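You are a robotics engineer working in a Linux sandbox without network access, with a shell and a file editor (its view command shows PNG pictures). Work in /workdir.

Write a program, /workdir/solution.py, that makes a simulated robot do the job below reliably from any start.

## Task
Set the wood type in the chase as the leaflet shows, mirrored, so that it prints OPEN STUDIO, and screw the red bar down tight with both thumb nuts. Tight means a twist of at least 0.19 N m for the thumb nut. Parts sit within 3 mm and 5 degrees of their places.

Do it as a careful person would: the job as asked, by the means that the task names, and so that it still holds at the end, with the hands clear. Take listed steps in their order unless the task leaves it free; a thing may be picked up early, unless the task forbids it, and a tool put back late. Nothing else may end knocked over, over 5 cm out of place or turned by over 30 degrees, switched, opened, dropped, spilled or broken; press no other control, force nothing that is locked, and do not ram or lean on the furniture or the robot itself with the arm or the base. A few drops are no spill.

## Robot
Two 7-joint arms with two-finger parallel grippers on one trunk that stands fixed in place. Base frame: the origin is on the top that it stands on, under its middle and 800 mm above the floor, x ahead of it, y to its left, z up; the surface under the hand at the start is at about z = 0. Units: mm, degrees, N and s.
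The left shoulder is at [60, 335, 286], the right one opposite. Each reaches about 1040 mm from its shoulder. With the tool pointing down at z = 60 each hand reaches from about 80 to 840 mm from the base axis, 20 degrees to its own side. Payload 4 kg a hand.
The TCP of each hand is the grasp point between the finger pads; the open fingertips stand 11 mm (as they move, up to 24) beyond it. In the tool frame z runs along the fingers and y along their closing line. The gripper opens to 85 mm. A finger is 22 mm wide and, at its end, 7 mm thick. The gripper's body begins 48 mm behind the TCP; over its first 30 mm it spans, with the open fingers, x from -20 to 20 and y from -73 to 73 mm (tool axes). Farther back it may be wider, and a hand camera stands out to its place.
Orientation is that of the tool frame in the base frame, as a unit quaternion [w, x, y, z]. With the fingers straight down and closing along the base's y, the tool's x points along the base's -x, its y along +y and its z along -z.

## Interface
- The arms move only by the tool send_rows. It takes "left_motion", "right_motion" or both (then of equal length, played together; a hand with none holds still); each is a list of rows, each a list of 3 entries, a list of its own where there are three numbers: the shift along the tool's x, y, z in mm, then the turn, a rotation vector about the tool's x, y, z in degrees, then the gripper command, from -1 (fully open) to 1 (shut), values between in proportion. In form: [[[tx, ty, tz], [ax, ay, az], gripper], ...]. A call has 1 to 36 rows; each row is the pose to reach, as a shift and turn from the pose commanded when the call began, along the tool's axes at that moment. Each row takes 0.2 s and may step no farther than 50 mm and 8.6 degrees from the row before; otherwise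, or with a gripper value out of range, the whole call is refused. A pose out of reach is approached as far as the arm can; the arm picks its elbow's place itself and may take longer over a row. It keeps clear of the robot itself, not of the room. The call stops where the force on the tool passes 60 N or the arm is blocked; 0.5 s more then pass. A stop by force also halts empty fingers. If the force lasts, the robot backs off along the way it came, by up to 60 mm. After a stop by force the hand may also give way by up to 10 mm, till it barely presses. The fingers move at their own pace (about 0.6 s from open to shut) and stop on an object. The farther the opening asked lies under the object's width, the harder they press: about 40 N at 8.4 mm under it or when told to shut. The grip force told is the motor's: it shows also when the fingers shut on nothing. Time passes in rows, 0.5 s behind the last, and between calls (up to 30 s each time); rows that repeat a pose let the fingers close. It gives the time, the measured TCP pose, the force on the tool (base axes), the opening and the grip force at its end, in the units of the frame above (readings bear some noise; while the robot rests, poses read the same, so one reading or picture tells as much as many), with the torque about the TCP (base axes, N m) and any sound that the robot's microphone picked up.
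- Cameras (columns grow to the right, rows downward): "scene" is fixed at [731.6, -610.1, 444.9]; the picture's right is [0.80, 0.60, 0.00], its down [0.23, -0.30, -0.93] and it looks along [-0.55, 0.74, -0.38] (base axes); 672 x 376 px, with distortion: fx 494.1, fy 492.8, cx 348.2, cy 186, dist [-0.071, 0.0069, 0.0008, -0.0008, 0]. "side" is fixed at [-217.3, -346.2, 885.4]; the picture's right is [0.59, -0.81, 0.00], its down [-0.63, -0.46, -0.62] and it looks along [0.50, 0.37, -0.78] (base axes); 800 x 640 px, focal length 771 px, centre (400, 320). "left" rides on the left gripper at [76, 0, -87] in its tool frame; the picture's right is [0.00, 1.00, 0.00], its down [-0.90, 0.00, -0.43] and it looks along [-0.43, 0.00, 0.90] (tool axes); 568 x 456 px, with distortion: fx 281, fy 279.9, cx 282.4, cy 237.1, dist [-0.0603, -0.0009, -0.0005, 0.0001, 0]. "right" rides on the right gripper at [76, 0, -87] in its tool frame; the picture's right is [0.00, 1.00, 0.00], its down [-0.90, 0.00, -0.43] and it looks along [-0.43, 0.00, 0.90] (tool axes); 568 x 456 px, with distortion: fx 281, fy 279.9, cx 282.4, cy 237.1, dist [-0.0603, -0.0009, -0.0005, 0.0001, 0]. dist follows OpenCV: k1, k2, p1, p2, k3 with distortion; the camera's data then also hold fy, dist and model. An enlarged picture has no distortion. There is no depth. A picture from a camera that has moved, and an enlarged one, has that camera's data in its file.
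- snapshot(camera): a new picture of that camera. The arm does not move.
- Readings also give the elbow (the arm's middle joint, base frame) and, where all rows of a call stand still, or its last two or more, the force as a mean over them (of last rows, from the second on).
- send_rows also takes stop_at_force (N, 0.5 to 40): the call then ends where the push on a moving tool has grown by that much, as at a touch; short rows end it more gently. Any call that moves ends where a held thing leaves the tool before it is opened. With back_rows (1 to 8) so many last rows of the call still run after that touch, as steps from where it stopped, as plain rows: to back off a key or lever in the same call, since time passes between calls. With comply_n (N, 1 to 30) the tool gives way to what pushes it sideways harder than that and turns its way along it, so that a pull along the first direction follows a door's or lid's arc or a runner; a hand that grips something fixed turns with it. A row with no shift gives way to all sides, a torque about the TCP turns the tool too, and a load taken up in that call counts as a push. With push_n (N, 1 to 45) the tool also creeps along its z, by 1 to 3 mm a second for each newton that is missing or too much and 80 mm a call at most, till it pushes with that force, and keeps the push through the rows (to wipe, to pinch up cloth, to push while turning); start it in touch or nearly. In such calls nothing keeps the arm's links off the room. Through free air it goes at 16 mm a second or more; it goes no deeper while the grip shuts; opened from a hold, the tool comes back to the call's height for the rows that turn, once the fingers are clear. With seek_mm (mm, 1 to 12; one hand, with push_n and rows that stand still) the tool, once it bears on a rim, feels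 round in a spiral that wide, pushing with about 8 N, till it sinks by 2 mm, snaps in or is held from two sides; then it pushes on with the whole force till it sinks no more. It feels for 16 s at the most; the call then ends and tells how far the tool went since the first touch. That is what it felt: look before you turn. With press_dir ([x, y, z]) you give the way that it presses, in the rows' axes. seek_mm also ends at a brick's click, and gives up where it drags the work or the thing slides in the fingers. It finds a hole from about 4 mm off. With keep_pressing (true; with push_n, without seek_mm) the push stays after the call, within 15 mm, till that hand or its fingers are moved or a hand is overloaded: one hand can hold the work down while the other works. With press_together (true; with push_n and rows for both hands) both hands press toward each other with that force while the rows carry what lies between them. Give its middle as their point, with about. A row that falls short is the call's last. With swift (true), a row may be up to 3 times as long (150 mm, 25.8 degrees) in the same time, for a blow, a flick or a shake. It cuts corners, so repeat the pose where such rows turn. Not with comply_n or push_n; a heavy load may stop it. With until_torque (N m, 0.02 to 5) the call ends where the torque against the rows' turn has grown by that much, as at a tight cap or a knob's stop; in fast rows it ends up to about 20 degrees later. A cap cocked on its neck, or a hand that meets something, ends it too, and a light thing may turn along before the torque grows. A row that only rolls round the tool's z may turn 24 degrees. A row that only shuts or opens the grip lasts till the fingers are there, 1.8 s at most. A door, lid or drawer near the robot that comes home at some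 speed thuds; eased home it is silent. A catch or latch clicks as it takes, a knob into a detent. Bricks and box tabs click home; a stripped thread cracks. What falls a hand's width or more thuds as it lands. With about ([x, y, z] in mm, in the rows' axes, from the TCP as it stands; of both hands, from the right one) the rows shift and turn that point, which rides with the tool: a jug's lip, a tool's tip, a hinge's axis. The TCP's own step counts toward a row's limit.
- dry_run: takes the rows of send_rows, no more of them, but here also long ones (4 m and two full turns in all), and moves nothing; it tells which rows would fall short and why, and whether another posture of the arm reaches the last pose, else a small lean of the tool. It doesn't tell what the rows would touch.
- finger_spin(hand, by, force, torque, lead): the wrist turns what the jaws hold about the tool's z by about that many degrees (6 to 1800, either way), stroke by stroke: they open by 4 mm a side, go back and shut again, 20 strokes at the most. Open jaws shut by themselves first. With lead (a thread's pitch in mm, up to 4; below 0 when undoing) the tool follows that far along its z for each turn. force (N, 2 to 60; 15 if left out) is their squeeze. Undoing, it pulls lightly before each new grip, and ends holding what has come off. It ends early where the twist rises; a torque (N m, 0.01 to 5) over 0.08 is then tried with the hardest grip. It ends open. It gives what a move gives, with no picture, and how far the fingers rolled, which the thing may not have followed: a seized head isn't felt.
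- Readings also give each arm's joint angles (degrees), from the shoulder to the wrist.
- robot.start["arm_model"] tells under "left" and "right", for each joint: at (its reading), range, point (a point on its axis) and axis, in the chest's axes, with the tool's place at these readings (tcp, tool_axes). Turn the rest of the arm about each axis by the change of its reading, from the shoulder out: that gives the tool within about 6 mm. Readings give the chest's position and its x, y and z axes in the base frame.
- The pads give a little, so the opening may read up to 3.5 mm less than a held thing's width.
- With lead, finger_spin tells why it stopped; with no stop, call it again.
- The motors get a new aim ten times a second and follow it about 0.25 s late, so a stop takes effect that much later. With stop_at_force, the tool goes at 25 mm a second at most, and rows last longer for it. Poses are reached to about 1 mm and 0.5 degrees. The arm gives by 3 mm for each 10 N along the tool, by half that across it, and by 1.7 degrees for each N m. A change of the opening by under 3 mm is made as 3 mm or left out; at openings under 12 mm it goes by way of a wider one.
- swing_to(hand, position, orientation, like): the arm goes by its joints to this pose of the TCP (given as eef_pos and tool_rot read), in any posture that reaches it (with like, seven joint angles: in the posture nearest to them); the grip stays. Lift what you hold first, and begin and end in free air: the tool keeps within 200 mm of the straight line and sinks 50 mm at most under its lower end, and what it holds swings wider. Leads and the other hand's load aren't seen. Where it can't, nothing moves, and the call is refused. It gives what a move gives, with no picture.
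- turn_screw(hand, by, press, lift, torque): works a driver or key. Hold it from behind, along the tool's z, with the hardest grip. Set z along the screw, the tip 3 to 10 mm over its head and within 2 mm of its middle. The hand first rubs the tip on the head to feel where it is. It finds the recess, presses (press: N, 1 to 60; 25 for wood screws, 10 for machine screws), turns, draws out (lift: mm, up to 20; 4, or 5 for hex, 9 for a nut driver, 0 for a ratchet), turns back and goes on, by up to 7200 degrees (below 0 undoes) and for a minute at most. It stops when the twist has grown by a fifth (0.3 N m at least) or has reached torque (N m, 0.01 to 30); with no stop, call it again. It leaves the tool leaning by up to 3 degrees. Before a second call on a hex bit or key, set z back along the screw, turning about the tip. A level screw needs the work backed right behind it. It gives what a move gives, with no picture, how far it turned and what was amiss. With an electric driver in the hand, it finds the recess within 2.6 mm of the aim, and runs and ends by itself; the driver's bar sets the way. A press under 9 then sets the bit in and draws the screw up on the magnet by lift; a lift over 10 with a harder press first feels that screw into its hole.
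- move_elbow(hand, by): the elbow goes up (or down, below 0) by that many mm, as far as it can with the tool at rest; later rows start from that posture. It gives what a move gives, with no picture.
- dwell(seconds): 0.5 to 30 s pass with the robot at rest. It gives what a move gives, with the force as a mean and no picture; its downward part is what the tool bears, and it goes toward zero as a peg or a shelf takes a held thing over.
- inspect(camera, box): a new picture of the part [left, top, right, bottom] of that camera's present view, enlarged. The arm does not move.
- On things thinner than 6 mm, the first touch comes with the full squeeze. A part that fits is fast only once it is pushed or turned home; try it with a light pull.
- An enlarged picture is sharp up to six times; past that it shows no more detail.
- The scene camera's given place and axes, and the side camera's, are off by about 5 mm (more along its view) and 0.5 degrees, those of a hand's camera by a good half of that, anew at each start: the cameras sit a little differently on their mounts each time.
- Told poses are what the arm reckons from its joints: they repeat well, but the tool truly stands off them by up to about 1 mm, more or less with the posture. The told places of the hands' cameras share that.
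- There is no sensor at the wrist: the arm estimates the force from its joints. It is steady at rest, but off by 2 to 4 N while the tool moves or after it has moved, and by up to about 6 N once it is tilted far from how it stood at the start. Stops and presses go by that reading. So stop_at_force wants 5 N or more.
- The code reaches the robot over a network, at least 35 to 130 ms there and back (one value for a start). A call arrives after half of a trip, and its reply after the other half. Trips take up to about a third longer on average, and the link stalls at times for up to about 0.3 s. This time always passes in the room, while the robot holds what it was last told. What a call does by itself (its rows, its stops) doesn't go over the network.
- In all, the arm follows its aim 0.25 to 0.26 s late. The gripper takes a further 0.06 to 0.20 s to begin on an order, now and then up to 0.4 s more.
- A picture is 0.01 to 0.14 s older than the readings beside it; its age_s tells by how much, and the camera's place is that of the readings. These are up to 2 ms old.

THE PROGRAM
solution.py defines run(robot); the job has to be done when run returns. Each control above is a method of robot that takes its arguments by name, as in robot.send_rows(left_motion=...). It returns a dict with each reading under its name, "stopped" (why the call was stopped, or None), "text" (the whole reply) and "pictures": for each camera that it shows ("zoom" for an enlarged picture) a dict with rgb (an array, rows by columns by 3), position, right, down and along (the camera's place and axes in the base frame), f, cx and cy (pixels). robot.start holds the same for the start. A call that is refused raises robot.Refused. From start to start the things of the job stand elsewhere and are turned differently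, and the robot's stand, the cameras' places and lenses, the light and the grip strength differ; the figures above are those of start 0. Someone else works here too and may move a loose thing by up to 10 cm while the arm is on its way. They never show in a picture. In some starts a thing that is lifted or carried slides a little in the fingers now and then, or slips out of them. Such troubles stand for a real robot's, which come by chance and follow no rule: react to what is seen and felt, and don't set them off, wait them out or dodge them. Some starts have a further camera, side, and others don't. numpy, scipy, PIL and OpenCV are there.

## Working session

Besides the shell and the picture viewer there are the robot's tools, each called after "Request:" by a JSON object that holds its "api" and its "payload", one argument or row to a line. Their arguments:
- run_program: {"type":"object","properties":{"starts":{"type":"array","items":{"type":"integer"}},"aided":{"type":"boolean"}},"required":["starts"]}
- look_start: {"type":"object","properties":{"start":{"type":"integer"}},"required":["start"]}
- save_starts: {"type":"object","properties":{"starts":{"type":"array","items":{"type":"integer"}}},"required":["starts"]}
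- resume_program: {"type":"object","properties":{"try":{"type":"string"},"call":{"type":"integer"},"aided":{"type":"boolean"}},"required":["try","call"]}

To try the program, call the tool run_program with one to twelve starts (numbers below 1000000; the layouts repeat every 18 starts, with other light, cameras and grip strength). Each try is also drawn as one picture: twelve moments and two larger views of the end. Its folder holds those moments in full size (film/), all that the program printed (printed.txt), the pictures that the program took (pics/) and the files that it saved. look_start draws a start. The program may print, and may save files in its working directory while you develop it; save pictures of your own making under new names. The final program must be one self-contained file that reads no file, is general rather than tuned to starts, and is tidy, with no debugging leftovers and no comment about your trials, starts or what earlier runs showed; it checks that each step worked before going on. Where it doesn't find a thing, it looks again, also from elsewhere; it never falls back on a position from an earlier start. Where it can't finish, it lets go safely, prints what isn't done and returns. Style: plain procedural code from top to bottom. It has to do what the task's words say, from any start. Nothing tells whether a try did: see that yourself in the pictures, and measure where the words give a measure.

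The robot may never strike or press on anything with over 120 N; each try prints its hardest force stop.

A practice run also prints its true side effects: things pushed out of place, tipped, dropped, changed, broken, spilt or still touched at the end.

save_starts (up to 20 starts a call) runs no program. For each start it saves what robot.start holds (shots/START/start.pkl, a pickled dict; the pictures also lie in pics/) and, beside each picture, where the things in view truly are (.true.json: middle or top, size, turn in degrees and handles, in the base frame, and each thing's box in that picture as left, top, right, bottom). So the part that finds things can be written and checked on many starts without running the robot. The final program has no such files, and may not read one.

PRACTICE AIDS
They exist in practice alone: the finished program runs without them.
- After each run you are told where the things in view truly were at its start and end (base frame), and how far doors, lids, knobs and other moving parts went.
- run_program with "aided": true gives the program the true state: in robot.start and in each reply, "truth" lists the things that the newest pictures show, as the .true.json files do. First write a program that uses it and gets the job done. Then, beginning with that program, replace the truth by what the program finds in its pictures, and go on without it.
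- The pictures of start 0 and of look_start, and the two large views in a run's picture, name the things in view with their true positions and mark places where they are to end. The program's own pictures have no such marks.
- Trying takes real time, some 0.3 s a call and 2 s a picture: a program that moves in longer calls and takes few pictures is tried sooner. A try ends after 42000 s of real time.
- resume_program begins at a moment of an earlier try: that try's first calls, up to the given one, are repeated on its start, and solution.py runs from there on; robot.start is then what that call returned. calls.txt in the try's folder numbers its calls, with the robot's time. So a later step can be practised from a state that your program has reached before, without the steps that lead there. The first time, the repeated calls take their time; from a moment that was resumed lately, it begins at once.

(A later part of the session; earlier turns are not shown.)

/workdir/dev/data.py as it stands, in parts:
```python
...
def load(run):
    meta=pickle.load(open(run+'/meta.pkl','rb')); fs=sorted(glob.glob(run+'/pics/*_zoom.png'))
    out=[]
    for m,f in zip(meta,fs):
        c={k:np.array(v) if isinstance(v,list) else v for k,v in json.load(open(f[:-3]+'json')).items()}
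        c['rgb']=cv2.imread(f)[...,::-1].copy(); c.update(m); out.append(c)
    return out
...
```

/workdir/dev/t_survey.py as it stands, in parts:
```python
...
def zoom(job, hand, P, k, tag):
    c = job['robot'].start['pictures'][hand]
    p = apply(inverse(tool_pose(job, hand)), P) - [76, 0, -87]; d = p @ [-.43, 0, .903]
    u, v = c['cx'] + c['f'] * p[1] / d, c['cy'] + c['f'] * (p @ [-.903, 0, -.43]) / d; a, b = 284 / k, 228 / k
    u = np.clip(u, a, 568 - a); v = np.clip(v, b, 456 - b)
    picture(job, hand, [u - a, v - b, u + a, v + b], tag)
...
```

Request:
{"api": "run_program", "payload": {
  "starts": [19,20,21,22,23,24,26,27,28,30,31,32]
}}

```text
start 19: the program ran to its end; ended at 239 s after 170 calls; force stops 0; side effects: none; picture: runs/016_start19/film.png
truly, at the start (base frame, mm): blank spacer middle [281.0, -110.0, 17.0], turned -90.0 degrees; letter o block middle [197.0, 310.0, 21.0], turned -90.0 degrees; letter p block middle [281.0, -46.0, 21.0], turned -90.0 degrees; letter e block middle [217.0, 251.0, 21.0], turned 124.0 degrees; letter n block middle [391.0, -193.0, 21.0], turned 89.0 degrees; blank spacer middle [189.0, -229.0, 13.0], turned 160.0 degrees; letter s block middle [246.0, -300.0, 12.0], turned 5.0 degrees; letter t block middle [384.0, 463.0, 12.0], turned -7.0 degrees; letter u block middle [367.0, -97.0, 21.0], turned -27.0 degrees; letter d block middle [77.0, -69.0, 12.0], turned -72.0 degrees; letter i block middle [281.0, 246.0, 21.0], turned -90.0 degrees; letter o block middle [221.0, 404.0, 21.0], turned 101.0 degrees; spacing strip middle [385.0, 100.0, 17.0], turned -90.0 degrees; red foot bar middle [367.0, 312.0, 14.0], turned -90.0 degrees; thumb nut middle [274.0, 455.0, 7.0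], turned -176.0 degrees; thumb nut middle [356.0, -28.0, 16.0], turned -176.0 degrees
truly, at the end (base frame, mm): blank spacer middle [281.0, -110.0, 17.0], turned -90.0 degrees; letter o block middle [197.0, 310.0, 21.0], turned -90.0 degrees; letter p block middle [281.0, -46.0, 21.0], turned -90.0 degrees; letter e block middle [217.0, 251.0, 21.0], turned 124.0 degrees; letter n block middle [391.0, -193.0, 21.0], turned 89.0 degrees; blank spacer middle [189.0, -229.0, 13.0], turned 160.0 degrees; letter s block middle [246.0, -300.0, 12.0], turned 5.0 degrees; letter t block middle [384.0, 463.0, 12.0], turned -7.0 degrees; letter u block middle [367.0, -97.0, 21.0], turned -27.0 degrees; letter d block middle [77.0, -69.0, 12.0], turned -72.0 degrees; letter i block middle [281.0, 246.0, 21.0], turned -90.0 degrees; letter o block middle [221.0, 404.0, 21.0], turned 101.0 degrees; spacing strip middle [385.0, 100.0, 17.0], turned -90.0 degrees; red foot bar middle [367.0, 312.0, 14.0], turned -90.0 degrees; thumb nut middle [274.0, 455.0, 7.0], turned -176.0 degrees; thumb nut middle [356.0, -28.0, 16.0], turned -176.0 degrees
[125 #58] calibrate 38 [-0.34 -0.75 -2.25  0.46  0.15  0.09 -2.33  1.65 -2.6  -0.46  0.03 -0.14] 0.33
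[125 #58] True 5 chase [254.31  99.55  12.     0.     0.    -0.02]

start 20: the program did not end by itself; ended at 44 s after 67 calls; force stops 0; side effects: none; picture: runs/016_start20/film.png
truly, at the start (base frame, mm): blank spacer middle [311.0, -178.0, 17.0], turned -2.0 degrees; letter o block middle [211.0, 226.0, 21.0], turned 167.0 degrees; letter p block middle [331.0, -96.0, 21.0], turned -90.0 degrees; letter e block middle [283.0, 196.0, 21.0], turned 178.0 degrees; letter n block middle [430.0, -109.0, 21.0], turned 64.0 degrees; blank spacer middle [147.0, -264.0, 8.0], turned -79.0 degrees; letter s block middle [243.0, -133.0, 21.0], turned 141.0 degrees; letter t block middle [484.0, 304.0, 12.0], turned 178.0 degrees; letter u block middle [411.0, -246.0, 21.0], turned 33.0 degrees; letter d block middle [88.0, -87.0, 12.0], turned 69.0 degrees; letter i block middle [354.0, 174.0, 21.0], turned 89.0 degrees; letter o block middle [271.0, 345.0, 21.0], turned -117.0 degrees; spacing strip middle [435.0, 50.0, 17.0], turned -90.0 degrees; red foot bar middle [417.0, 262.0, 14.0], turned -90.0 degrees; thumb nut middle [352.0, 265.0, 16.0], turned -76.0 degrees; thumb nut middle [315.0, -252.0, 16.0], turned 79.0 degrees
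truly, at the end (base frame, mm): blank spacer middle [311.0, -178.0, 17.0], turned -2.0 degrees; letter o block middle [211.0, 226.0, 21.0], turned 167.0 degrees; letter p block middle [331.0, -96.0, 21.0], turned -90.0 degrees; letter e block middle [283.0, 196.0, 21.0], turned 178.0 degrees; letter n block middle [430.0, -109.0, 21.0], turned 64.0 degrees; blank spacer middle [147.0, -264.0, 8.0], turned -79.0 degrees; letter s block middle [243.0, -133.0, 21.0], turned 141.0 degrees; letter t block middle [484.0, 304.0, 12.0], turned 178.0 degrees; letter u block middle [411.0, -246.0, 21.0], turned 33.0 degrees; letter d block middle [88.0, -87.0, 12.0], turned 69.0 degrees; letter i block middle [354.0, 174.0, 21.0], turned 89.0 degrees; letter o block middle [271.0, 345.0, 21.0], turned -117.0 degrees; spacing strip middle [435.0, 50.0, 17.0], turned -90.0 degrees; red foot bar middle [417.0, 262.0, 14.0], turned -90.0 degrees; thumb nut middle [352.0, 265.0, 16.0], turned -76.0 degrees; thumb nut middle [315.0, -252.0, 16.0], turned 79.0 degrees

start 21: the program ran to its end; ended at 233 s after 168 calls; force stops 0; side effects: none; picture: runs/016_start21/film.png
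truly, at the start (base frame, mm): blank spacer middle [281.0, -110.0, 17.0], turned -90.0 degrees; letter o block middle [197.0, 310.0, 21.0], turned -90.0 degrees; letter p block middle [281.0, -46.0, 21.0], turned -90.0 degrees; letter e block middle [150.0, 253.0, 20.0], turned 117.0 degrees; letter n block middle [308.0, -174.0, 21.0], turned -16.0 degrees; blank spacer middle [26.0, -204.0, 8.0], turned -172.0 degrees; letter s block middle [218.0, -117.0, 21.0], turned 100.0 degrees; letter t block middle [280.0, 499.0, 12.0], turned -84.0 degrees; letter u block middle [400.0, -66.0, 21.0], turned -88.0 degrees; letter d block middle [241.0, -228.0, 17.0], turned -136.0 degrees; letter i block middle [276.0, 323.0, 21.0], turned -150.0 degrees; letter o block middle [218.0, 407.0, 21.0], turned 109.0 degrees; spacing strip middle [385.0, 100.0, 17.0], turned -90.0 degrees; red foot bar middle [367.0, 312.0, 14.0], turned -90.0 degrees; thumb nut middle [287.0, 408.0, 16.0], turned -176.0 degrees; thumb nut middle [364.0, -161.0, 16.0], turned 46.0 degrees
truly, at the end (base frame, mm): blank spacer middle [281.0, -110.0, 17.0], turned -90.0 degrees; letter o block middle [197.0, 310.0, 21.0], turned -90.0 degrees; letter p block middle [281.0, -46.0, 21.0], turned -90.0 degrees; letter e block middle [150.0, 253.0, 20.0], turned 117.0 degrees; letter n block middle [308.0, -174.0, 21.0], turned -16.0 degrees; blank spacer middle [26.0, -204.0, 8.0], turned -172.0 degrees; letter s block middle [218.0, -117.0, 21.0], turned 100.0 degrees; letter t block middle [280.0, 499.0, 12.0], turned -84.0 degrees; letter u block middle [400.0, -66.0, 21.0], turned -88.0 degrees; letter d block middle [241.0, -228.0, 17.0], turned -136.0 degrees; letter i block middle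 [276.0, 323.0, 21.0], turned -150.0 degrees; letter o block middle [218.0, 407.0, 21.0], turned 109.0 degrees; spacing strip middle [385.0, 100.0, 17.0], turned -90.0 degrees; red foot bar middle [367.0, 312.0, 14.0], turned -90.0 degrees; thumb nut middle [287.0, 408.0, 16.0], turned -176.0 degrees; thumb nut middle [364.0, -161.0, 16.0], turned 46.0 degrees
[116 #57] calibrate 31 [ 2.12  1.46  0.5   0.1   0.09 -0.43  0.51 -2.17  4.11 -0.4  -0.15  0.26] 0.27
[116 #57] True 4 chase [254.86 100.19  12.     0.     0.     0.05]

start 22: the program did not end by itself; ended at 47 s after 67 calls; force stops 0; side effects: none; picture: runs/016_start22/film.png
truly, at the start (base frame, mm): blank spacer middle [350.0, -251.0, 17.0], turned -89.0 degrees; letter o block middle [209.0, 150.0, 21.0], turned 44.0 degrees; letter p block middle [411.0, -212.0, 21.0], turned -153.0 degrees; letter e block middle [305.0, 224.0, 21.0], turned -94.0 degrees; letter n block middle [475.0, -288.0, 18.0], turned 4.0 degrees; blank spacer middle [194.0, -344.0, 14.0], turned 131.0 degrees; letter s block middle [298.0, -427.0, 12.0], turned -153.0 degrees; letter t block middle [490.0, 213.0, 14.0], turned -9.0 degrees; letter u block middle [407.0, -321.0, 21.0], turned -112.0 degrees; letter d block middle [201.0, -210.0, 20.0], turned -69.0 degrees; letter i block middle [321.0, 179.0, 21.0], turned 89.0 degrees; letter o block middle [215.0, 239.0, 21.0], turned 11.0 degrees; spacing strip middle [435.0, -50.0, 17.0], turned -90.0 degrees; red foot bar middle [417.0, 162.0, 14.0], turned -90.0 degrees; thumb nut middle [320.0, 336.0, 7.0], turned -145.0 degrees; thumb nut middle [333.0, -312.0, 16.0], turned 138.0 degrees
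truly, at the end (base frame, mm): blank spacer middle [350.0, -251.0, 17.0], turned -89.0 degrees; letter o block middle [209.0, 150.0, 21.0], turned 44.0 degrees; letter p block middle [411.0, -212.0, 21.0], turned -153.0 degrees; letter e block middle [305.0, 224.0, 21.0], turned -94.0 degrees; letter n block middle [475.0, -288.0, 18.0], turned 4.0 degrees; blank spacer middle [194.0, -344.0, 14.0], turned 131.0 degrees; letter s block middle [298.0, -427.0, 12.0], turned -153.0 degrees; letter t block middle [490.0, 213.0, 14.0], turned -9.0 degrees; letter u block middle [407.0, -321.0, 21.0], turned -112.0 degrees; letter d block middle [201.0, -210.0, 20.0], turned -69.0 degrees; letter i block middle [321.0, 179.0, 21.0], turned 89.0 degrees; letter o block middle [215.0, 239.0, 21.0], turned 11.0 degrees; spacing strip middle [435.0, -50.0, 17.0], turned -90.0 degrees; red foot bar middle [417.0, 162.0, 14.0], turned -90.0 degrees; thumb nut middle [320.0, 336.0, 7.0], turned -145.0 degrees; thumb nut middle [333.0, -312.0, 16.0], turned 138.0 degrees

start 23: the program ran to its end; ended at 272 s after 173 calls; force stops 0; side effects: none; picture: runs/016_start23/film.png
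truly, at the start (base frame, mm): blank spacer middle [422.0, -134.0, 17.0], turned 31.0 degrees; letter o block middle [226.0, 242.0, 21.0], turned 51.0 degrees; letter p block middle [458.0, -207.0, 21.0], turned 134.0 degrees; letter e block middle [247.0, 146.0, 21.0], turned -90.0 degrees; letter n block middle [307.0, -206.0, 21.0], turned -84.0 degrees; blank spacer middle [205.0, -314.0, 16.0], turned 143.0 degrees; letter s block middle [175.0, -172.0, 12.0], turned 78.0 degrees; letter t block middle [349.0, 379.0, 12.0], turned -141.0 degrees; letter u block middle [397.0, -289.0, 21.0], turned 9.0 degrees; letter d block middle [136.0, -249.0, 12.0], turned -88.0 degrees; letter i block middle [354.0, 140.0, 21.0], turned -38.0 degrees; letter o block middle [229.0, 309.0, 21.0], turned -136.0 degrees; spacing strip middle [435.0, 0.0, 17.0], turned -90.0 degrees; red foot bar middle [417.0, 212.0, 14.0], turned -90.0 degrees; thumb nut middle [323.0, 249.0, 16.0], turned 15.0 degrees; thumb nut middle [397.0, -192.0, 16.0], turned -116.0 degrees
truly, at the end (base frame, mm): blank spacer middle [422.0, -134.0, 17.0], turned 31.0 degrees; letter o block middle [226.0, 242.0, 21.0], turned 51.0 degrees; letter p block middle [458.0, -207.0, 21.0], turned 134.0 degrees; letter e block middle [247.0, 146.0, 21.0], turned -90.0 degrees; letter n block middle [307.0, -206.0, 21.0], turned -84.0 degrees; blank spacer middle [205.0, -314.0, 16.0], turned 143.0 degrees; letter s block middle [175.0, -172.0, 12.0], turned 78.0 degrees; letter t block middle [349.0, 379.0, 12.0], turned -141.0 degrees; letter u block middle [397.0, -289.0, 21.0], turned 9.0 degrees; letter d block middle [136.0, -249.0, 12.0], turned -88.0 degrees; letter i block middle [354.0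, 140.0, 21.0], turned -38.0 degrees; letter o block middle [229.0, 309.0, 21.0], turned -136.0 degrees; spacing strip middle [435.0, 0.0, 17.0], turned -90.0 degrees; red foot bar middle [417.0, 212.0, 14.0], turned -90.0 degrees; thumb nut middle [323.0, 249.0, 16.0], turned 15.0 degrees; thumb nut middle [397.0, -192.0, 16.0], turned -116.0 degrees
[125 #59] calibrate 33 [ 1.83  1.1  -8.98  0.14  0.14  0.49 -1.34  1.78 -3.4   0.18  0.03 -0.01] 0.33
[125 #59] True 5 chase [305.47   0.52  12.     0.     0.     0.15]

start 24: the program ran to its end; ended at 241 s after 170 calls; force stops 0; side effects: none; picture: runs/016_start24/film.png
truly, at the start (base frame, mm): blank spacer middle [475.0, -179.0, 14.0], turned -114.0 degrees; letter o block middle [265.0, 262.0, 21.0], turned -69.0 degrees; letter p block middle [348.0, -107.0, 21.0], turned -146.0 degrees; letter e block middle [283.0, 184.0, 21.0], turned 178.0 degrees; letter n block middle [415.0, -160.0, 21.0], turned -90.0 degrees; blank spacer middle [250.0, -277.0, 12.0], turned -66.0 degrees; letter s block middle [190.0, -167.0, 17.0], turned -64.0 degrees; letter t block middle [350.0, 239.0, 21.0], turned -118.0 degrees; letter u block middle [398.0, -222.0, 21.0], turned -60.0 degrees; letter d block middle [262.0, -157.0, 21.0], turned 19.0 degrees; letter i block middle [331.0, 196.0, 21.0], turned -90.0 degrees; letter o block middle [247.0, 324.0, 21.0], turned -90.0 degrees; spacing strip middle [435.0, 50.0, 17.0], turned -90.0 degrees; red foot bar middle [417.0, 262.0, 14.0], turned -90.0 degrees; thumb nut middle [331.0, 324.0, 16.0], turned -90.0 degrees; thumb nut middle [399.0, -75.0, 16.0], turned 83.0 degrees
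truly, at the end (base frame, mm): blank spacer middle [475.0, -179.0, 14.0], turned -114.0 degrees; letter o block middle [265.0, 262.0, 21.0], turned -69.0 degrees; letter p block middle [348.0, -107.0, 21.0], turned -146.0 degrees; letter e block middle [283.0, 184.0, 21.0], turned 178.0 degrees; letter n block middle [415.0, -160.0, 21.0], turned -90.0 degrees; blank spacer middle [250.0, -277.0, 12.0], turned -66.0 degrees; letter s block middle [190.0, -167.0, 17.0], turned -64.0 degrees; letter t block middle [350.0, 239.0, 21.0], turned -118.0 degrees; letter u block middle [398.0, -222.0, 21.0], turned -60.0 degrees; letter d block middle [262.0, -157.0, 21.0], turned 19.0 degrees; letter i block middle [331.0, 196.0, 21.0], turned -90.0 degrees; letter o block middle [247.0, 324.0, 21.0], turned -90.0 degrees; spacing strip middle [435.0, 50.0, 17.0], turned -90.0 degrees; red foot bar middle [417.0, 262.0, 14.0], turned -90.0 degrees; thumb nut middle [331.0, 324.0, 16.0], turned -90.0 degrees; thumb nut middle [399.0, -75.0, 16.0], turned 83.0 degrees
[118 #57] calibrate 38 [ 1.09  1.63 -2.56  0.01 -0.12 -0.11  0.85 -0.7   5.61 -0.28 -0.24 -0.04] 0.26
[118 #57] True 7 chase [305.28  48.97  12.     0.     0.    -0.02]
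[229 #87]   no route right [ 321.6   320.7   116.    -69.03 -166.11   -0.  ] [ 330.   -560.    350.    127.28  127.28    0.  ] [ 63.3  68.9 -24.7  26.5  22.9  86.9  60.9]
[230 #87]   send right  ['right hand out of reach, approached as far as the arm can: row 3 (row 3: joint 4 at its end (1 is at the shoulder); short by 27.0 mm and 0.0 degrees)'] F [-0.9, 1.0, -1.7] off 143.9 0.4

start 26: the program ran to its end; ended at 278 s after 180 calls; force stops 0; side effects: none; picture: runs/016_start26/film.png
truly, at the start (base frame, mm): blank spacer middle [463.0, -177.0, 17.0], turned 7.0 degrees; letter o block middle [286.0, 268.0, 21.0], turned -153.0 degrees; letter p block middle [318.0, -173.0, 21.0], turned -59.0 degrees; letter e block middle [211.0, 251.0, 21.0], turned -66.0 degrees; letter n block middle [399.0, -230.0, 21.0], turned 72.0 degrees; blank spacer middle [141.0, -221.0, 8.0], turned -77.0 degrees; letter s block middle [191.0, -154.0, 16.0], turned -177.0 degrees; letter t block middle [479.0, 333.0, 16.0], turned -2.0 degrees; letter u block middle [477.0, -233.0, 18.0], turned 81.0 degrees; letter d block middle [297.0, -348.0, 12.0], turned -68.0 degrees; letter i block middle [331.0, 196.0, 21.0], turned -90.0 degrees; letter o block middle [211.0, 340.0, 21.0], turned 176.0 degrees; spacing strip middle [435.0, 50.0, 17.0], turned -90.0 degrees; red foot bar middle [417.0, 262.0, 14.0], turned -90.0 degrees; thumb nut middle [374.0, 426.0, 7.0], turned 67.0 degrees; thumb nut middle [474.0, -107.0, 11.0], turned -83.0 degrees
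truly, at the end (base frame, mm): blank spacer middle [463.0, -177.0, 17.0], turned 7.0 degrees; letter o block middle [286.0, 268.0, 21.0], turned -153.0 degrees; letter p block middle [318.0, -173.0, 21.0], turned -59.0 degrees; letter e block middle [211.0, 251.0, 21.0], turned -66.0 degrees; letter n block middle [399.0, -230.0, 21.0], turned 72.0 degrees; blank spacer middle [141.0, -221.0, 8.0], turned -77.0 degrees; letter s block middle [191.0, -154.0, 16.0], turned -177.0 degrees; letter t block middle [479.0, 333.0, 16.0], turned -2.0 degrees; letter u block middle [477.0, -233.0, 18.0], turned 81.0 degrees; letter d block middle [297.0, -348.0, 12.0], turned -68.0 degrees; letter i block middle [331.0, 196.0, 21.0], turned -90.0 degrees; letter o block middle [211.0, 340.0, 21.0], turned 176.0 degrees; spacing strip middle [435.0, 50.0, 17.0], turned -90.0 degrees; red foot bar middle [417.0, 262.0, 14.0], turned -90.0 degrees; thumb nut middle [374.0, 426.0, 7.0], turned 67.0 degrees; thumb nut middle [474.0, -107.0, 11.0], turned -83.0 degrees
[131 #60] calibrate 30 [ 0.35 -0.41 -4.56  0.1   0.12  0.05 -0.27  0.04  2.18 -0.27  0.28  0.15] 0.22
[131 #60] True 4 chase [305.39  50.05  12.     0.     0.    -0.09]

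start 27: the program ran to its end; ended at 231 s after 158 calls; force stops 0; side effects: none; picture: runs/016_start27/film.png
truly, at the start (base frame, mm): blank spacer middle [474.0, -287.0, 14.0], turned -100.0 degrees; letter o block middle [278.0, 214.0, 21.0], turned -5.0 degrees; letter p block middle [426.0, -132.0, 21.0], turned -108.0 degrees; letter e block middle [215.0, 152.0, 21.0], turned 180.0 degrees; letter n block middle [391.0, -225.0, 21.0], turned 158.0 degrees; blank spacer middle [149.0, -318.0, 8.0], turned -142.0 degrees; letter s block middle [258.0, -184.0, 21.0], turned -96.0 degrees; letter t block middle [351.0, 293.0, 21.0], turned 70.0 degrees; letter u block middle [391.0, -288.0, 21.0], turned -17.0 degrees; letter d block middle [162.0, -196.0, 12.0], turned -79.0 degrees; letter i block middle [352.0, 162.0, 21.0], turned -96.0 degrees; letter o block middle [247.0, 274.0, 21.0], turned -90.0 degrees; spacing strip middle [435.0, 0.0, 17.0], turned -90.0 degrees; red foot bar middle [417.0, 212.0, 14.0], turned -90.0 degrees; thumb nut middle [476.0, 286.0, 9.0], turned -105.0 degrees; thumb nut middle [331.0, -123.0, 16.0], turned -90.0 degrees
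truly, at the end (base frame, mm): blank spacer middle [474.0, -287.0, 14.0], turned -100.0 degrees; letter o block middle [278.0, 214.0, 21.0], turned -5.0 degrees; letter p block middle [426.0, -132.0, 21.0], turned -108.0 degrees; letter e block middle [215.0, 152.0, 21.0], turned 180.0 degrees; letter n block middle [391.0, -225.0, 21.0], turned 158.0 degrees; blank spacer middle [149.0, -318.0, 8.0], turned -142.0 degrees; letter s block middle [258.0, -184.0, 21.0], turned -96.0 degrees; letter t block middle [351.0, 293.0, 21.0], turned 70.0 degrees; letter u block middle [391.0, -288.0, 21.0], turned -17.0 degrees; letter d block middle [162.0, -196.0, 12.0], turned -79.0 degrees; letter i block middle [352.0, 162.0, 21.0], turned -96.0 degrees; letter o block middle [247.0, 274.0, 21.0], turned -90.0 degrees; spacing strip middle [435.0, 0.0, 17.0], turned -90.0 degrees; red foot bar middle [417.0, 212.0, 14.0], turned -90.0 degrees; thumb nut middle [476.0, 286.0, 9.0], turned -105.0 degrees; thumb nut middle [331.0, -123.0, 16.0], turned -90.0 degrees
[112 #56] calibrate 41 [ 5.77 -0.01 -9.58  0.21 -0.15 -0.01  0.62 -0.04  2.96 -0.25  0.04 -0.01] 0.3
[112 #56] True 5 chase [304.2    0.22  12.     0.     0.     0.08]

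start 28: the program ran to its end; ended at 343 s after 231 calls; force stops 0; side effects: none; picture: runs/016_start28/film.png
truly, at the start (base frame, mm): blank spacer middle [344.0, -257.0, 17.0], turned -49.0 degrees; letter o block middle [247.0, 260.0, 21.0], turned -90.0 degrees; letter p block middle [320.0, -171.0, 21.0], turned 10.0 degrees; letter e block middle [236.0, 203.0, 21.0], turned -33.0 degrees; letter n block middle [448.0, -259.0, 21.0], turned -170.0 degrees; blank spacer middle [248.0, -264.0, 16.0], turned -21.0 degrees; letter s block middle [147.0, -204.0, 12.0], turned 90.0 degrees; letter t block middle [331.0, 260.0, 21.0], turned -90.0 degrees; letter u block middle [415.0, -96.0, 21.0], turned -90.0 degrees; letter d block middle [107.0, -91.0, 12.0], turned -121.0 degrees; letter i block middle [331.0, 196.0, 21.0], turned -90.0 degrees; letter o block middle [250.0, 313.0, 21.0], turned -176.0 degrees; spacing strip middle [435.0, 50.0, 17.0], turned -90.0 degrees; red foot bar middle [417.0, 262.0, 14.0], turned -90.0 degrees; thumb nut middle [345.0, 445.0, 7.0], turned 111.0 degrees; thumb nut middle [472.0, -194.0, 12.0], turned -138.0 degrees
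truly, at the end (base frame, mm): blank spacer middle [344.0, -257.0, 17.0], turned -49.0 degrees; letter o block middle [247.0, 260.0, 21.0], turned -90.0 degrees; letter p block middle [320.0, -171.0, 21.0], turned 10.0 degrees; letter e block middle [236.0, 203.0, 21.0], turned -33.0 degrees; letter n block middle [448.0, -259.0, 21.0], turned -170.0 degrees; blank spacer middle [248.0, -264.0, 16.0], turned -21.0 degrees; letter s block middle [147.0, -204.0, 12.0], turned 90.0 degrees; letter t block middle [331.0, 260.0, 21.0], turned -90.0 degrees; letter u block middle [415.0, -96.0, 21.0], turned -90.0 degrees; letter d block middle [107.0, -91.0, 12.0], turned -121.0 degrees; letter i block middle [331.0, 196.0, 21.0], turned -90.0 degrees; letter o block middle [250.0, 313.0, 21.0], turned -176.0 degrees; spacing strip middle [435.0, 50.0, 17.0], turned -90.0 degrees; red foot bar middle [417.0, 262.0, 14.0], turned -90.0 degrees; thumb nut middle [345.0, 445.0, 7.0], turned 111.0 degrees; thumb nut middle [472.0, -194.0, 12.0], turned -138.0 degrees
 [ 329.4 -559.7  350.7  127.2  127.2    0. ] [ 265. -221.  116.  180.    0.    0.] [ 87.7  -7.7 124.4  93.7   6.4  81.9 126.1]
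[230 #66]   no route right [ 329.4 -559.7  350.7  127.2  127.2    0. ] [ 265. -121.  116.  180.    0.    0.] [ 87.7  -7.7 124.4  93.7   6.4  81.9 126.1]
[230 #66]   no route right [ 329.4 -559.7  350.7  127.2  127.2    0. ] [ 245.75 -167.46  116.    166.3   -68.88    0.  ] [ 87.7  -7.7 124.4  93.7   6.4  81.9 126.1]
[232 #66]   no route right [ 329.4 -559.7  350.7  127.2  127.2    0. ] [316.46 -96.75 116.   166.3  -68.88   0.  ] [ 87.7  -7.7 124.4  93.7   6.4  81.9 126.1]
[232 #66]   no route right [ 329.4 -559.7  350.7  127.2  127.2    0. ] [ 370.   -116.    116.    127.28 -127.28   -0.  ] [ 87.7  -7.7 124.4  93.7   6.4  81.9 126.1]
[233 #66]   no route right [ 329.4 -559.7  350.7  127.2  127.2    0. ] [ 270.   -116.    116.    127.28 -127.28   -0.  ] [ 87.7  -7.7 124.4  93.7   6.4  81.9 126.1]
[286 #78]   no route right [ 329.4 -559.7  350.7  127.2  127.2    0. ] [297.   205.   116.   127.28 127.28   0.  ] [ 87.5  -7.8 124.1  93.7   6.4  81.9 126. ]
[286 #78]   no route right [ 329.4 -559.7  350.7  127.2  127.2    0. ] [197.   205.   116.   127.28 127.28   0.  ] [ 87.5  -7.8 124.1  93.7   6.4  81.9 126. ]
[287 #78]   no route right [ 329.4 -559.7  350.7  127.2  127.2    0. ] [250.54 185.75 116.    68.88 166.3    0.  ] [ 87.5  -7.8 124.1  93.7   6.4  81.9 126. ]
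[288 #78]   no route right [ 329.4 -559.7  350.7  127.2  127.2    0. ] [321.25 256.46 116.    68.88 166.3    0.  ] [ 87.5  -7.8 124.1  93.7   6.4  81.9 126. ]
[289 #78]   no route right [ 329.4 -559.7  350.7  127.2  127.2    0. ] [302. 210. 116.   0. 180.   0.] [ 87.5  -7.8 124.1  93.7   6.4  81.9 126. ]
[290 #78]   no route right [ 329.4 -559.7  350.7  127.2  127.2    0. ] [302. 310. 116.   0. 180.   0.] [ 87.5  -7.8 124.1  93.7   6.4  81.9 126. ]
[324 #84]   no route right [ 329.4 -559.6  350.7  127.2  127.2    0. ] [300.   258.   116.   127.28 127.28   0.  ] [ 87.4  -7.8 123.9  93.7   6.5  81.9 125.9]
[325 #84]   no route right [ 329.4 -559.6  350.7  127.2  127.2    0. ] [200.   258.   116.   127.28 127.28   0.  ] [ 87.4  -7.8 123.9  93.7   6.5  81.9 125.9]
[326 #84]   no route right [ 329.4 -559.6  350.7  127.2  127.2    0. ] [253.54 238.75 116.    68.88 166.3    0.  ] [ 87.4  -7.8 123.9  93.7   6.5  81.9 125.9]
[327 #84]   no route right [ 329.4 -559.6  350.7  127.2  127.2    0. ] [324.25 309.46 116.    68.88 166.3    0.  ] [ 87.4  -7.8 123.9  93.7   6.5  81.9 125.9]

start 30: the program ran to its end; ended at 249 s after 171 calls; force stops 0; side effects: none; picture: runs/016_start30/film.png
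truly, at the start (base frame, mm): blank spacer middle [418.0, -203.0, 17.0], turned -53.0 degrees; letter o block middle [247.0, 310.0, 21.0], turned -90.0 degrees; letter p block middle [331.0, -46.0, 21.0], turned -90.0 degrees; letter e block middle [247.0, 246.0, 21.0], turned -90.0 degrees; letter n block middle [448.0, -137.0, 21.0], turned -113.0 degrees; blank spacer middle [276.0, -167.0, 17.0], turned 109.0 degrees; letter s block middle [156.0, -126.0, 12.0], turned -36.0 degrees; letter t block middle [409.0, 451.0, 12.0], turned 77.0 degrees; letter u block middle [335.0, -112.0, 21.0], turned -65.0 degrees; letter d block middle [107.0, -31.0, 12.0], turned 150.0 degrees; letter i block middle [342.0, 283.0, 21.0], turned 142.0 degrees; letter o block middle [278.0, 399.0, 21.0], turned 1.0 degrees; spacing strip middle [435.0, 100.0, 17.0], turned -90.0 degrees; red foot bar middle [417.0, 312.0, 14.0], turned -90.0 degrees; thumb nut middle [357.0, 355.0, 16.0], turned -10.0 degrees; thumb nut middle [331.0, -174.0, 16.0], turned -90.0 degrees
truly, at the end (base frame, mm): blank spacer middle [418.0, -203.0, 17.0], turned -53.0 degrees; letter o block middle [247.0, 310.0, 21.0], turned -90.0 degrees; letter p block middle [331.0, -46.0, 21.0], turned -90.0 degrees; letter e block middle [247.0, 246.0, 21.0], turned -90.0 degrees; letter n block middle [448.0, -137.0, 21.0], turned -113.0 degrees; blank spacer middle [276.0, -167.0, 17.0], turned 109.0 degrees; letter s block middle [156.0, -126.0, 12.0], turned -36.0 degrees; letter t block middle [409.0, 451.0, 12.0], turned 77.0 degrees; letter u block middle [335.0, -112.0, 21.0], turned -65.0 degrees; letter d block middle [107.0, -31.0, 12.0], turned 150.0 degrees; letter i block middle [342.0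, 283.0, 21.0], turned 142.0 degrees; letter o block middle [278.0, 399.0, 21.0], turned 1.0 degrees; spacing strip middle [435.0, 100.0, 17.0], turned -90.0 degrees; red foot bar middle [417.0, 312.0, 14.0], turned -90.0 degrees; thumb nut middle [357.0, 355.0, 16.0], turned -10.0 degrees; thumb nut middle [331.0, -174.0, 16.0], turned -90.0 degrees
[112 #58] calibrate 41 [-1.8  -0.98  4.65 -0.31 -0.29  0.41  1.95  2.34 -2.29  0.15  0.14 -0.01] 0.32
[112 #58] True 6 chase [304.82  99.05  12.     0.     0.     0.17]

start 31: the program ran to its end; ended at 307 s after 217 calls; force stops 0; side effects: none; picture: runs/016_start31/film.png
truly, at the start (base frame, mm): blank spacer middle [395.0, -77.0, 17.0], turned -115.0 degrees; letter o block middle [247.0, 310.0, 21.0], turned -90.0 degrees; letter p block middle [474.0, -53.0, 18.0], turned -88.0 degrees; letter e block middle [227.0, 241.0, 21.0], turned 95.0 degrees; letter n block middle [422.0, -168.0, 21.0], turned 47.0 degrees; blank spacer middle [273.0, -272.0, 8.0], turned -99.0 degrees; letter s block middle [282.0, -201.0, 21.0], turned 34.0 degrees; letter t block middle [331.0, 310.0, 21.0], turned -90.0 degrees; letter u block middle [317.0, -50.0, 21.0], turned 58.0 degrees; letter d block middle [125.0, -130.0, 12.0], turned -123.0 degrees; letter i block middle [331.0, 246.0, 21.0], turned -90.0 degrees; letter o block middle [216.0, 366.0, 21.0], turned 156.0 degrees; spacing strip middle [435.0, 100.0, 17.0], turned -90.0 degrees; red foot bar middle [410.0, 379.0, 14.0], turned 98.0 degrees; thumb nut middle [346.0, 461.0, 7.0], turned 102.0 degrees; thumb nut middle [331.0, -174.0, 16.0], turned -90.0 degrees
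truly, at the end (base frame, mm): blank spacer middle [395.0, -77.0, 17.0], turned -115.0 degrees; letter o block middle [247.0, 310.0, 21.0], turned -90.0 degrees; letter p block middle [474.0, -53.0, 18.0], turned -88.0 degrees; letter e block middle [227.0, 241.0, 21.0], turned 95.0 degrees; letter n block middle [422.0, -168.0, 21.0], turned 47.0 degrees; blank spacer middle [273.0, -272.0, 8.0], turned -99.0 degrees; letter s block middle [282.0, -201.0, 21.0], turned 34.0 degrees; letter t block middle [331.0, 310.0, 21.0], turned -90.0 degrees; letter u block middle [317.0, -50.0, 21.0], turned 58.0 degrees; letter d block middle [125.0, -130.0, 12.0], turned -123.0 degrees; letter i block middle [331.0, 246.0, 21.0], turned -90.0 degrees; letter o block middle [216.0, 366.0, 21.0], turned 156.0 degrees; spacing strip middle [435.0, 100.0, 17.0], turned -90.0 degrees; red foot bar middle [410.0, 379.0, 14.0], turned 98.0 degrees; thumb nut middle [346.0, 461.0, 7.0], turned 102.0 degrees; thumb nut middle [331.0, -174.0, 16.0], turned -90.0 degrees
 no route right [ 329.2  -560.4   350.    127.11  127.29    0.  ] [ 366.93 -118.08  116.    180.      0.13    0.  ] [ 83.8  -8.6 119.2  93.9   7.6  81.8 124.6]
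[182 #64]   no route right [ 329.2  -560.4   350.    127.11  127.29    0.  ] [ 347.75 -164.57  116.    166.35  -68.77    0.  ] [ 83.8  -8.6 119.2  93.9   7.6  81.8 124.6]
[183 #64]   no route right [ 329.2  -560.4   350.    127.11  127.29    0.  ] [418.36 -93.76 116.   166.35 -68.77   0.  ] [ 83.8  -8.6 119.2  93.9   7.6  81.8 124.6]
[183 #64]   no route right [ 329.2  -560.4   350.    127.11  127.29    0.18] [ 371.92 -113.07  116.    127.37 -127.19    0.  ] [ 83.8  -8.6 119.2  93.9   7.6  81.8 124.6]
[184 #64]   no route right [ 329.2  -560.4   350.    127.11  127.29    0.18] [ 471.92 -112.93  116.    127.37 -127.19    0.  ] [ 83.8  -8.6 119.2  93.9   7.6  81.8 124.6]
[226 #76]   no route right [ 329.2  -560.4   350.    127.11  127.29    0.  ] [277.08 186.07 116.   127.19 127.37   0.  ] [ 83.6  -8.7 118.9  93.9   7.6  81.8 124.6]
[227 #76]   no route right [ 329.2  -560.4   350.    127.11  127.29    0.18] [177.08 185.93 116.   127.19 127.37   0.  ] [ 83.6  -8.7 118.9  93.9   7.6  81.8 124.6]
[228 #76]   no route right [ 329.2  -560.4   350.    127.11  127.29    0.18] [230.64 166.76 116.    68.77 166.35   0.  ] [ 83.6  -8.7 118.9  93.9   7.6  81.8 124.6]
[229 #76]   no route right [ 329.2  -560.4   350.    127.11  127.29    0.18] [301.25 237.57 116.    68.77 166.35   0.  ] [ 83.6  -8.7 118.9  93.9   7.6  81.8 124.6]
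[230 #76]   no route right [ 329.2  -560.4   350.    127.11  127.29    0.  ] [ 282.07  191.08  116.      0.13 -180.     -0.  ] [ 83.6  -8.7 118.9  93.9   7.6  81.8 124.6]
[231 #76]   no route right [ 329.2  -560.4   350.    127.11  127.29    0.18] [ 281.93  291.08  116.      0.13 -180.     -0.  ] [ 83.6  -8.7 118.9  93.9   7.6  81.8 124.6]
[259 #80]   no route right [ 329.2  -560.4   350.    127.11  127.29    0.  ] [297.   255.   116.   127.28 127.28   0.  ] [ 83.5  -8.7 118.8  93.9   7.7  81.8 124.5]
[260 #80]   no route right [ 329.2  -560.4   350.    127.11  127.29    0.18] [197.   255.   116.   127.28 127.28   0.  ] [ 83.5  -8.7 118.8  93.9   7.7  81.8 124.5]
[261 #80]   no route right [ 329.2  -560.4   350.    127.11  127.29    0.18] [250.64 235.76 116.    68.77 166.35   0.  ] [ 83.5  -8.7 118.8  93.9   7.7  81.8 124.5]
[262 #80]   no route right [ 329.2  -560.4   350.    127.11  127.29    0.18] [321.25 306.57 116.    68.77 166.35   0.  ] [ 83.5  -8.7 118.8  93.9   7.7  81.8 124.5]

start 32: the program did not end by itself; ended at 45 s after 69 calls; force stops 0; side effects: none; picture: runs/016_start32/film.png
truly, at the start (base frame, mm): blank spacer middle [431.0, -245.0, 17.0], turned -25.0 degrees; letter o block middle [247.0, 260.0, 21.0], turned -90.0 degrees; letter p block middle [331.0, -96.0, 21.0], turned -90.0 degrees; letter e block middle [247.0, 196.0, 21.0], turned -90.0 degrees; letter n block middle [333.0, -154.0, 21.0], turned 167.0 degrees; blank spacer middle [252.0, -320.0, 8.0], turned 75.0 degrees; letter s block middle [125.0, -151.0, 12.0], turned 98.0 degrees; letter t block middle [362.0, 377.0, 17.0], turned 179.0 degrees; letter u block middle [461.0, -86.0, 21.0], turned -61.0 degrees; letter d block middle [195.0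, -98.0, 18.0], turned -146.0 degrees; letter i block middle [331.0, 196.0, 21.0], turned -90.0 degrees; letter o block middle [225.0, 352.0, 21.0], turned 76.0 degrees; spacing strip middle [435.0, 50.0, 17.0], turned -90.0 degrees; red foot bar middle [417.0, 262.0, 14.0], turned -90.0 degrees; thumb nut middle [340.0, 242.0, 16.0], turned -123.0 degrees; thumb nut middle [429.0, -185.0, 16.0], turned -52.0 degrees
truly, at the end (base frame, mm): blank spacer middle [431.0, -245.0, 17.0], turned -25.0 degrees; letter o block middle [247.0, 260.0, 21.0], turned -90.0 degrees; letter p block middle [331.0, -96.0, 21.0], turned -90.0 degrees; letter e block middle [247.0, 196.0, 21.0], turned -90.0 degrees; letter n block middle [333.0, -154.0, 21.0], turned 167.0 degrees; blank spacer middle [252.0, -320.0, 8.0], turned 75.0 degrees; letter s block middle [125.0, -151.0, 12.0], turned 98.0 degrees; letter t block middle [362.0, 377.0, 17.0], turned 179.0 degrees; letter u block middle [461.0, -86.0, 21.0], turned -61.0 degrees; letter d block middle [195.0, -98.0, 18.0], turned -146.0 degrees; letter i block middle [331.0, 196.0, 21.0], turned -90.0 degrees; letter o block middle [225.0, 352.0, 21.0], turned 76.0 degrees; spacing strip middle [435.0, 50.0, 17.0], turned -90.0 degrees; red foot bar middle [417.0, 262.0, 14.0], turned -90.0 degrees; thumb nut middle [340.0, 242.0, 16.0], turned -123.0 degrees; thumb nut middle [429.0, -185.0, 16.0], turned -52.0 degrees
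```

```bash
cd /workdir
ls runs/016_start20; tail -3 runs/016_start20/printed.txt; dmesg 2>/dev/null | tail -3; cat /sys/fs/cgroup/memory.events 2>/dev/null; cat /sys/fs/cgroup/memory.max; python3 -c "
import cv2,glob
for f in sorted(glob.glob('runs/016_start19/pics/*zoom.png'))[:2]+sorted(glob.glob('runs/016_start19/pics/*zoom.png'))[-1:]: print(cv2.imread(f).shape)"
head -5 runs/016_start28/printed.txt | cut -c1-250; head -12 runs/016_start28/calls.txt | cut -c1-200; head -4 runs/016_start31/printed.txt | cut -c1-250; python3 - <<'E'
import pickle
for s in range(18):
    d=pickle.load(open(f'shots/{s}/start.pkl','rb')); print(s,[round(x) for x in d['right_joint angles']],[round(x) for x in d['left_joint angles']])
E
```

```text
calls.txt
film
film.png
meta.pkl
pics
printed.txt
solution.py
(453, 568, 3)
(453, 568, 3)
(453, 568, 3)
[119 #56] calibrate 37 [-2.25 -1.37  1.42  0.29  0.29 -0.09 -2.46 -2.81  2.07 -0.01  0.53 -0.13] 0.33
[119 #56] True 6 chase [304.86  49.98  12.     0.     0.    -0.01]
[142 #58]   no route right [ 329.6 -559.4  350.9  127.2  127.2    0. ] [ 398.   -314.    116.    127.28  127.28    0.  ] [ 75.6 -12.5 105.3  93.9  12.2  82.8 118.6]
[144 #58]   no route right [ 329.6  -559.5   350.9   127.02  127.38    0.  ] [ 498.   -314.    116.    127.28  127.28    0.  ] [ 88.1  -7.7 124.8  93.6   6.3  82.  126.1]
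[145 #58]   no route right [ 329.5 -559.5  350.7  127.2  127.2    0. ] [ 451.75 -333.24  116.     68.65  166.4     0.  ] [ 88.   -7.7 124.7  93.7   6.3  81.9 126.1]
1 1.1 s send_rows
2 2.3 s send_rows
3 4.8 s move_elbow
4 12.8 s send_rows
5 14.8 s send_rows
6 16.3 s move_elbow
7 20.1 s send_rows
8 21.7 s send_rows
9 21.7 s inspect
10 21.8 s inspect
11 21.9 s inspect
12 22.0 s inspect
[116 #58] calibrate 30 [-0.64 -0.39  0.92  0.01 -0.07 -0.24  2.97 -2.38 -2.27 -0.24 -0.01 -0.26] 0.33
[116 #58] True 4 chase [304.83 100.3   12.     0.     0.    -0.02]
[135 #60]   no route right [ 329.3 -560.4  350.   127.2  127.2    0. ] [ 285.64 -275.24  116.     68.77  166.35    0.  ] [ 75.1 -13.2 104.1  94.   12.9  82.8 117.9]
[136 #60]   no route right [ 329.3  -560.3   350.    127.11  127.29    0.  ] [ 356.25 -204.43  116.     68.77  166.35    0.  ] [ 83.9  -8.5 119.4  93.9   7.5  81.8 124.8]
0 [-30, 22, -71, 90, 21, 82, 137] [-2, 18, -36, 91, 11, 74, 145]
1 [-30, 33, -70, 86, 31, 83, 140] [-13, 26, -38, 89, 17, 71, 151]
2 [-40, 31, -78, 83, 30, 90, 144] [16, 23, -25, 77, 10, 82, 140]
3 [-41, 42, -85, 96, 42, 82, 131] [-19, 33, -54, 88, 27, 73, 141]
4 [-2, 15, 35, 91, -9, 76, -141] [36, 47, -10, 39, 7, 94, 138]
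5 [40, 27, 76, 86, -26, 87, -144] [17, 37, -26, 60, 15, 87, 141]
6 [-38, 29, -75, 81, 28, 91, 145] [5, 23, -34, 88, 14, 72, 139]
7 [-26, 31, -61, 87, 27, 79, 143] [0, 17, -34, 85, 10, 81, 145]
8 [-29, 31, -63, 89, 28, 77, 143] [4, 40, -46, 69, 28, 81, 133]
9 [112, -39, 75, 100, 38, 91, 140] [18, 36, -24, 59, 14, 87, 142]
10 [118, -43, 79, 103, 42, 88, 135] [-1, 22, -43, 82, 15, 82, 138]
11 [-40, 37, -78, 95, 37, 79, 137] [28, 27, -11, 80, 5, 73, 140]
12 [-7, 20, -44, 88, 14, 78, 142] [-5, 13, -31, 95, 7, 73, 152]
13 [-36, 21, -71, 100, 21, 74, 140] [-17, 20, -53, 94, 16, 75, 141]
14 [-46, 37, -87, 91, 37, 88, 138] [1, 24, -42, 86, 16, 76, 136]
15 [37, 15, -7, 81, 2, 84, 136] [-52, 36, -91, 92, 36, 88, 141]
16 [6, 20, 42, 93, -14, 72, -141] [33, 46, -15, 34, 11, 100, 138]
17 [-1, 21, -39, 90, 13, 74, 141] [1, 14, -28, 90, 7, 78, 150]cat: /sys/fs/cgroup/memory.max: No such file or directory
```

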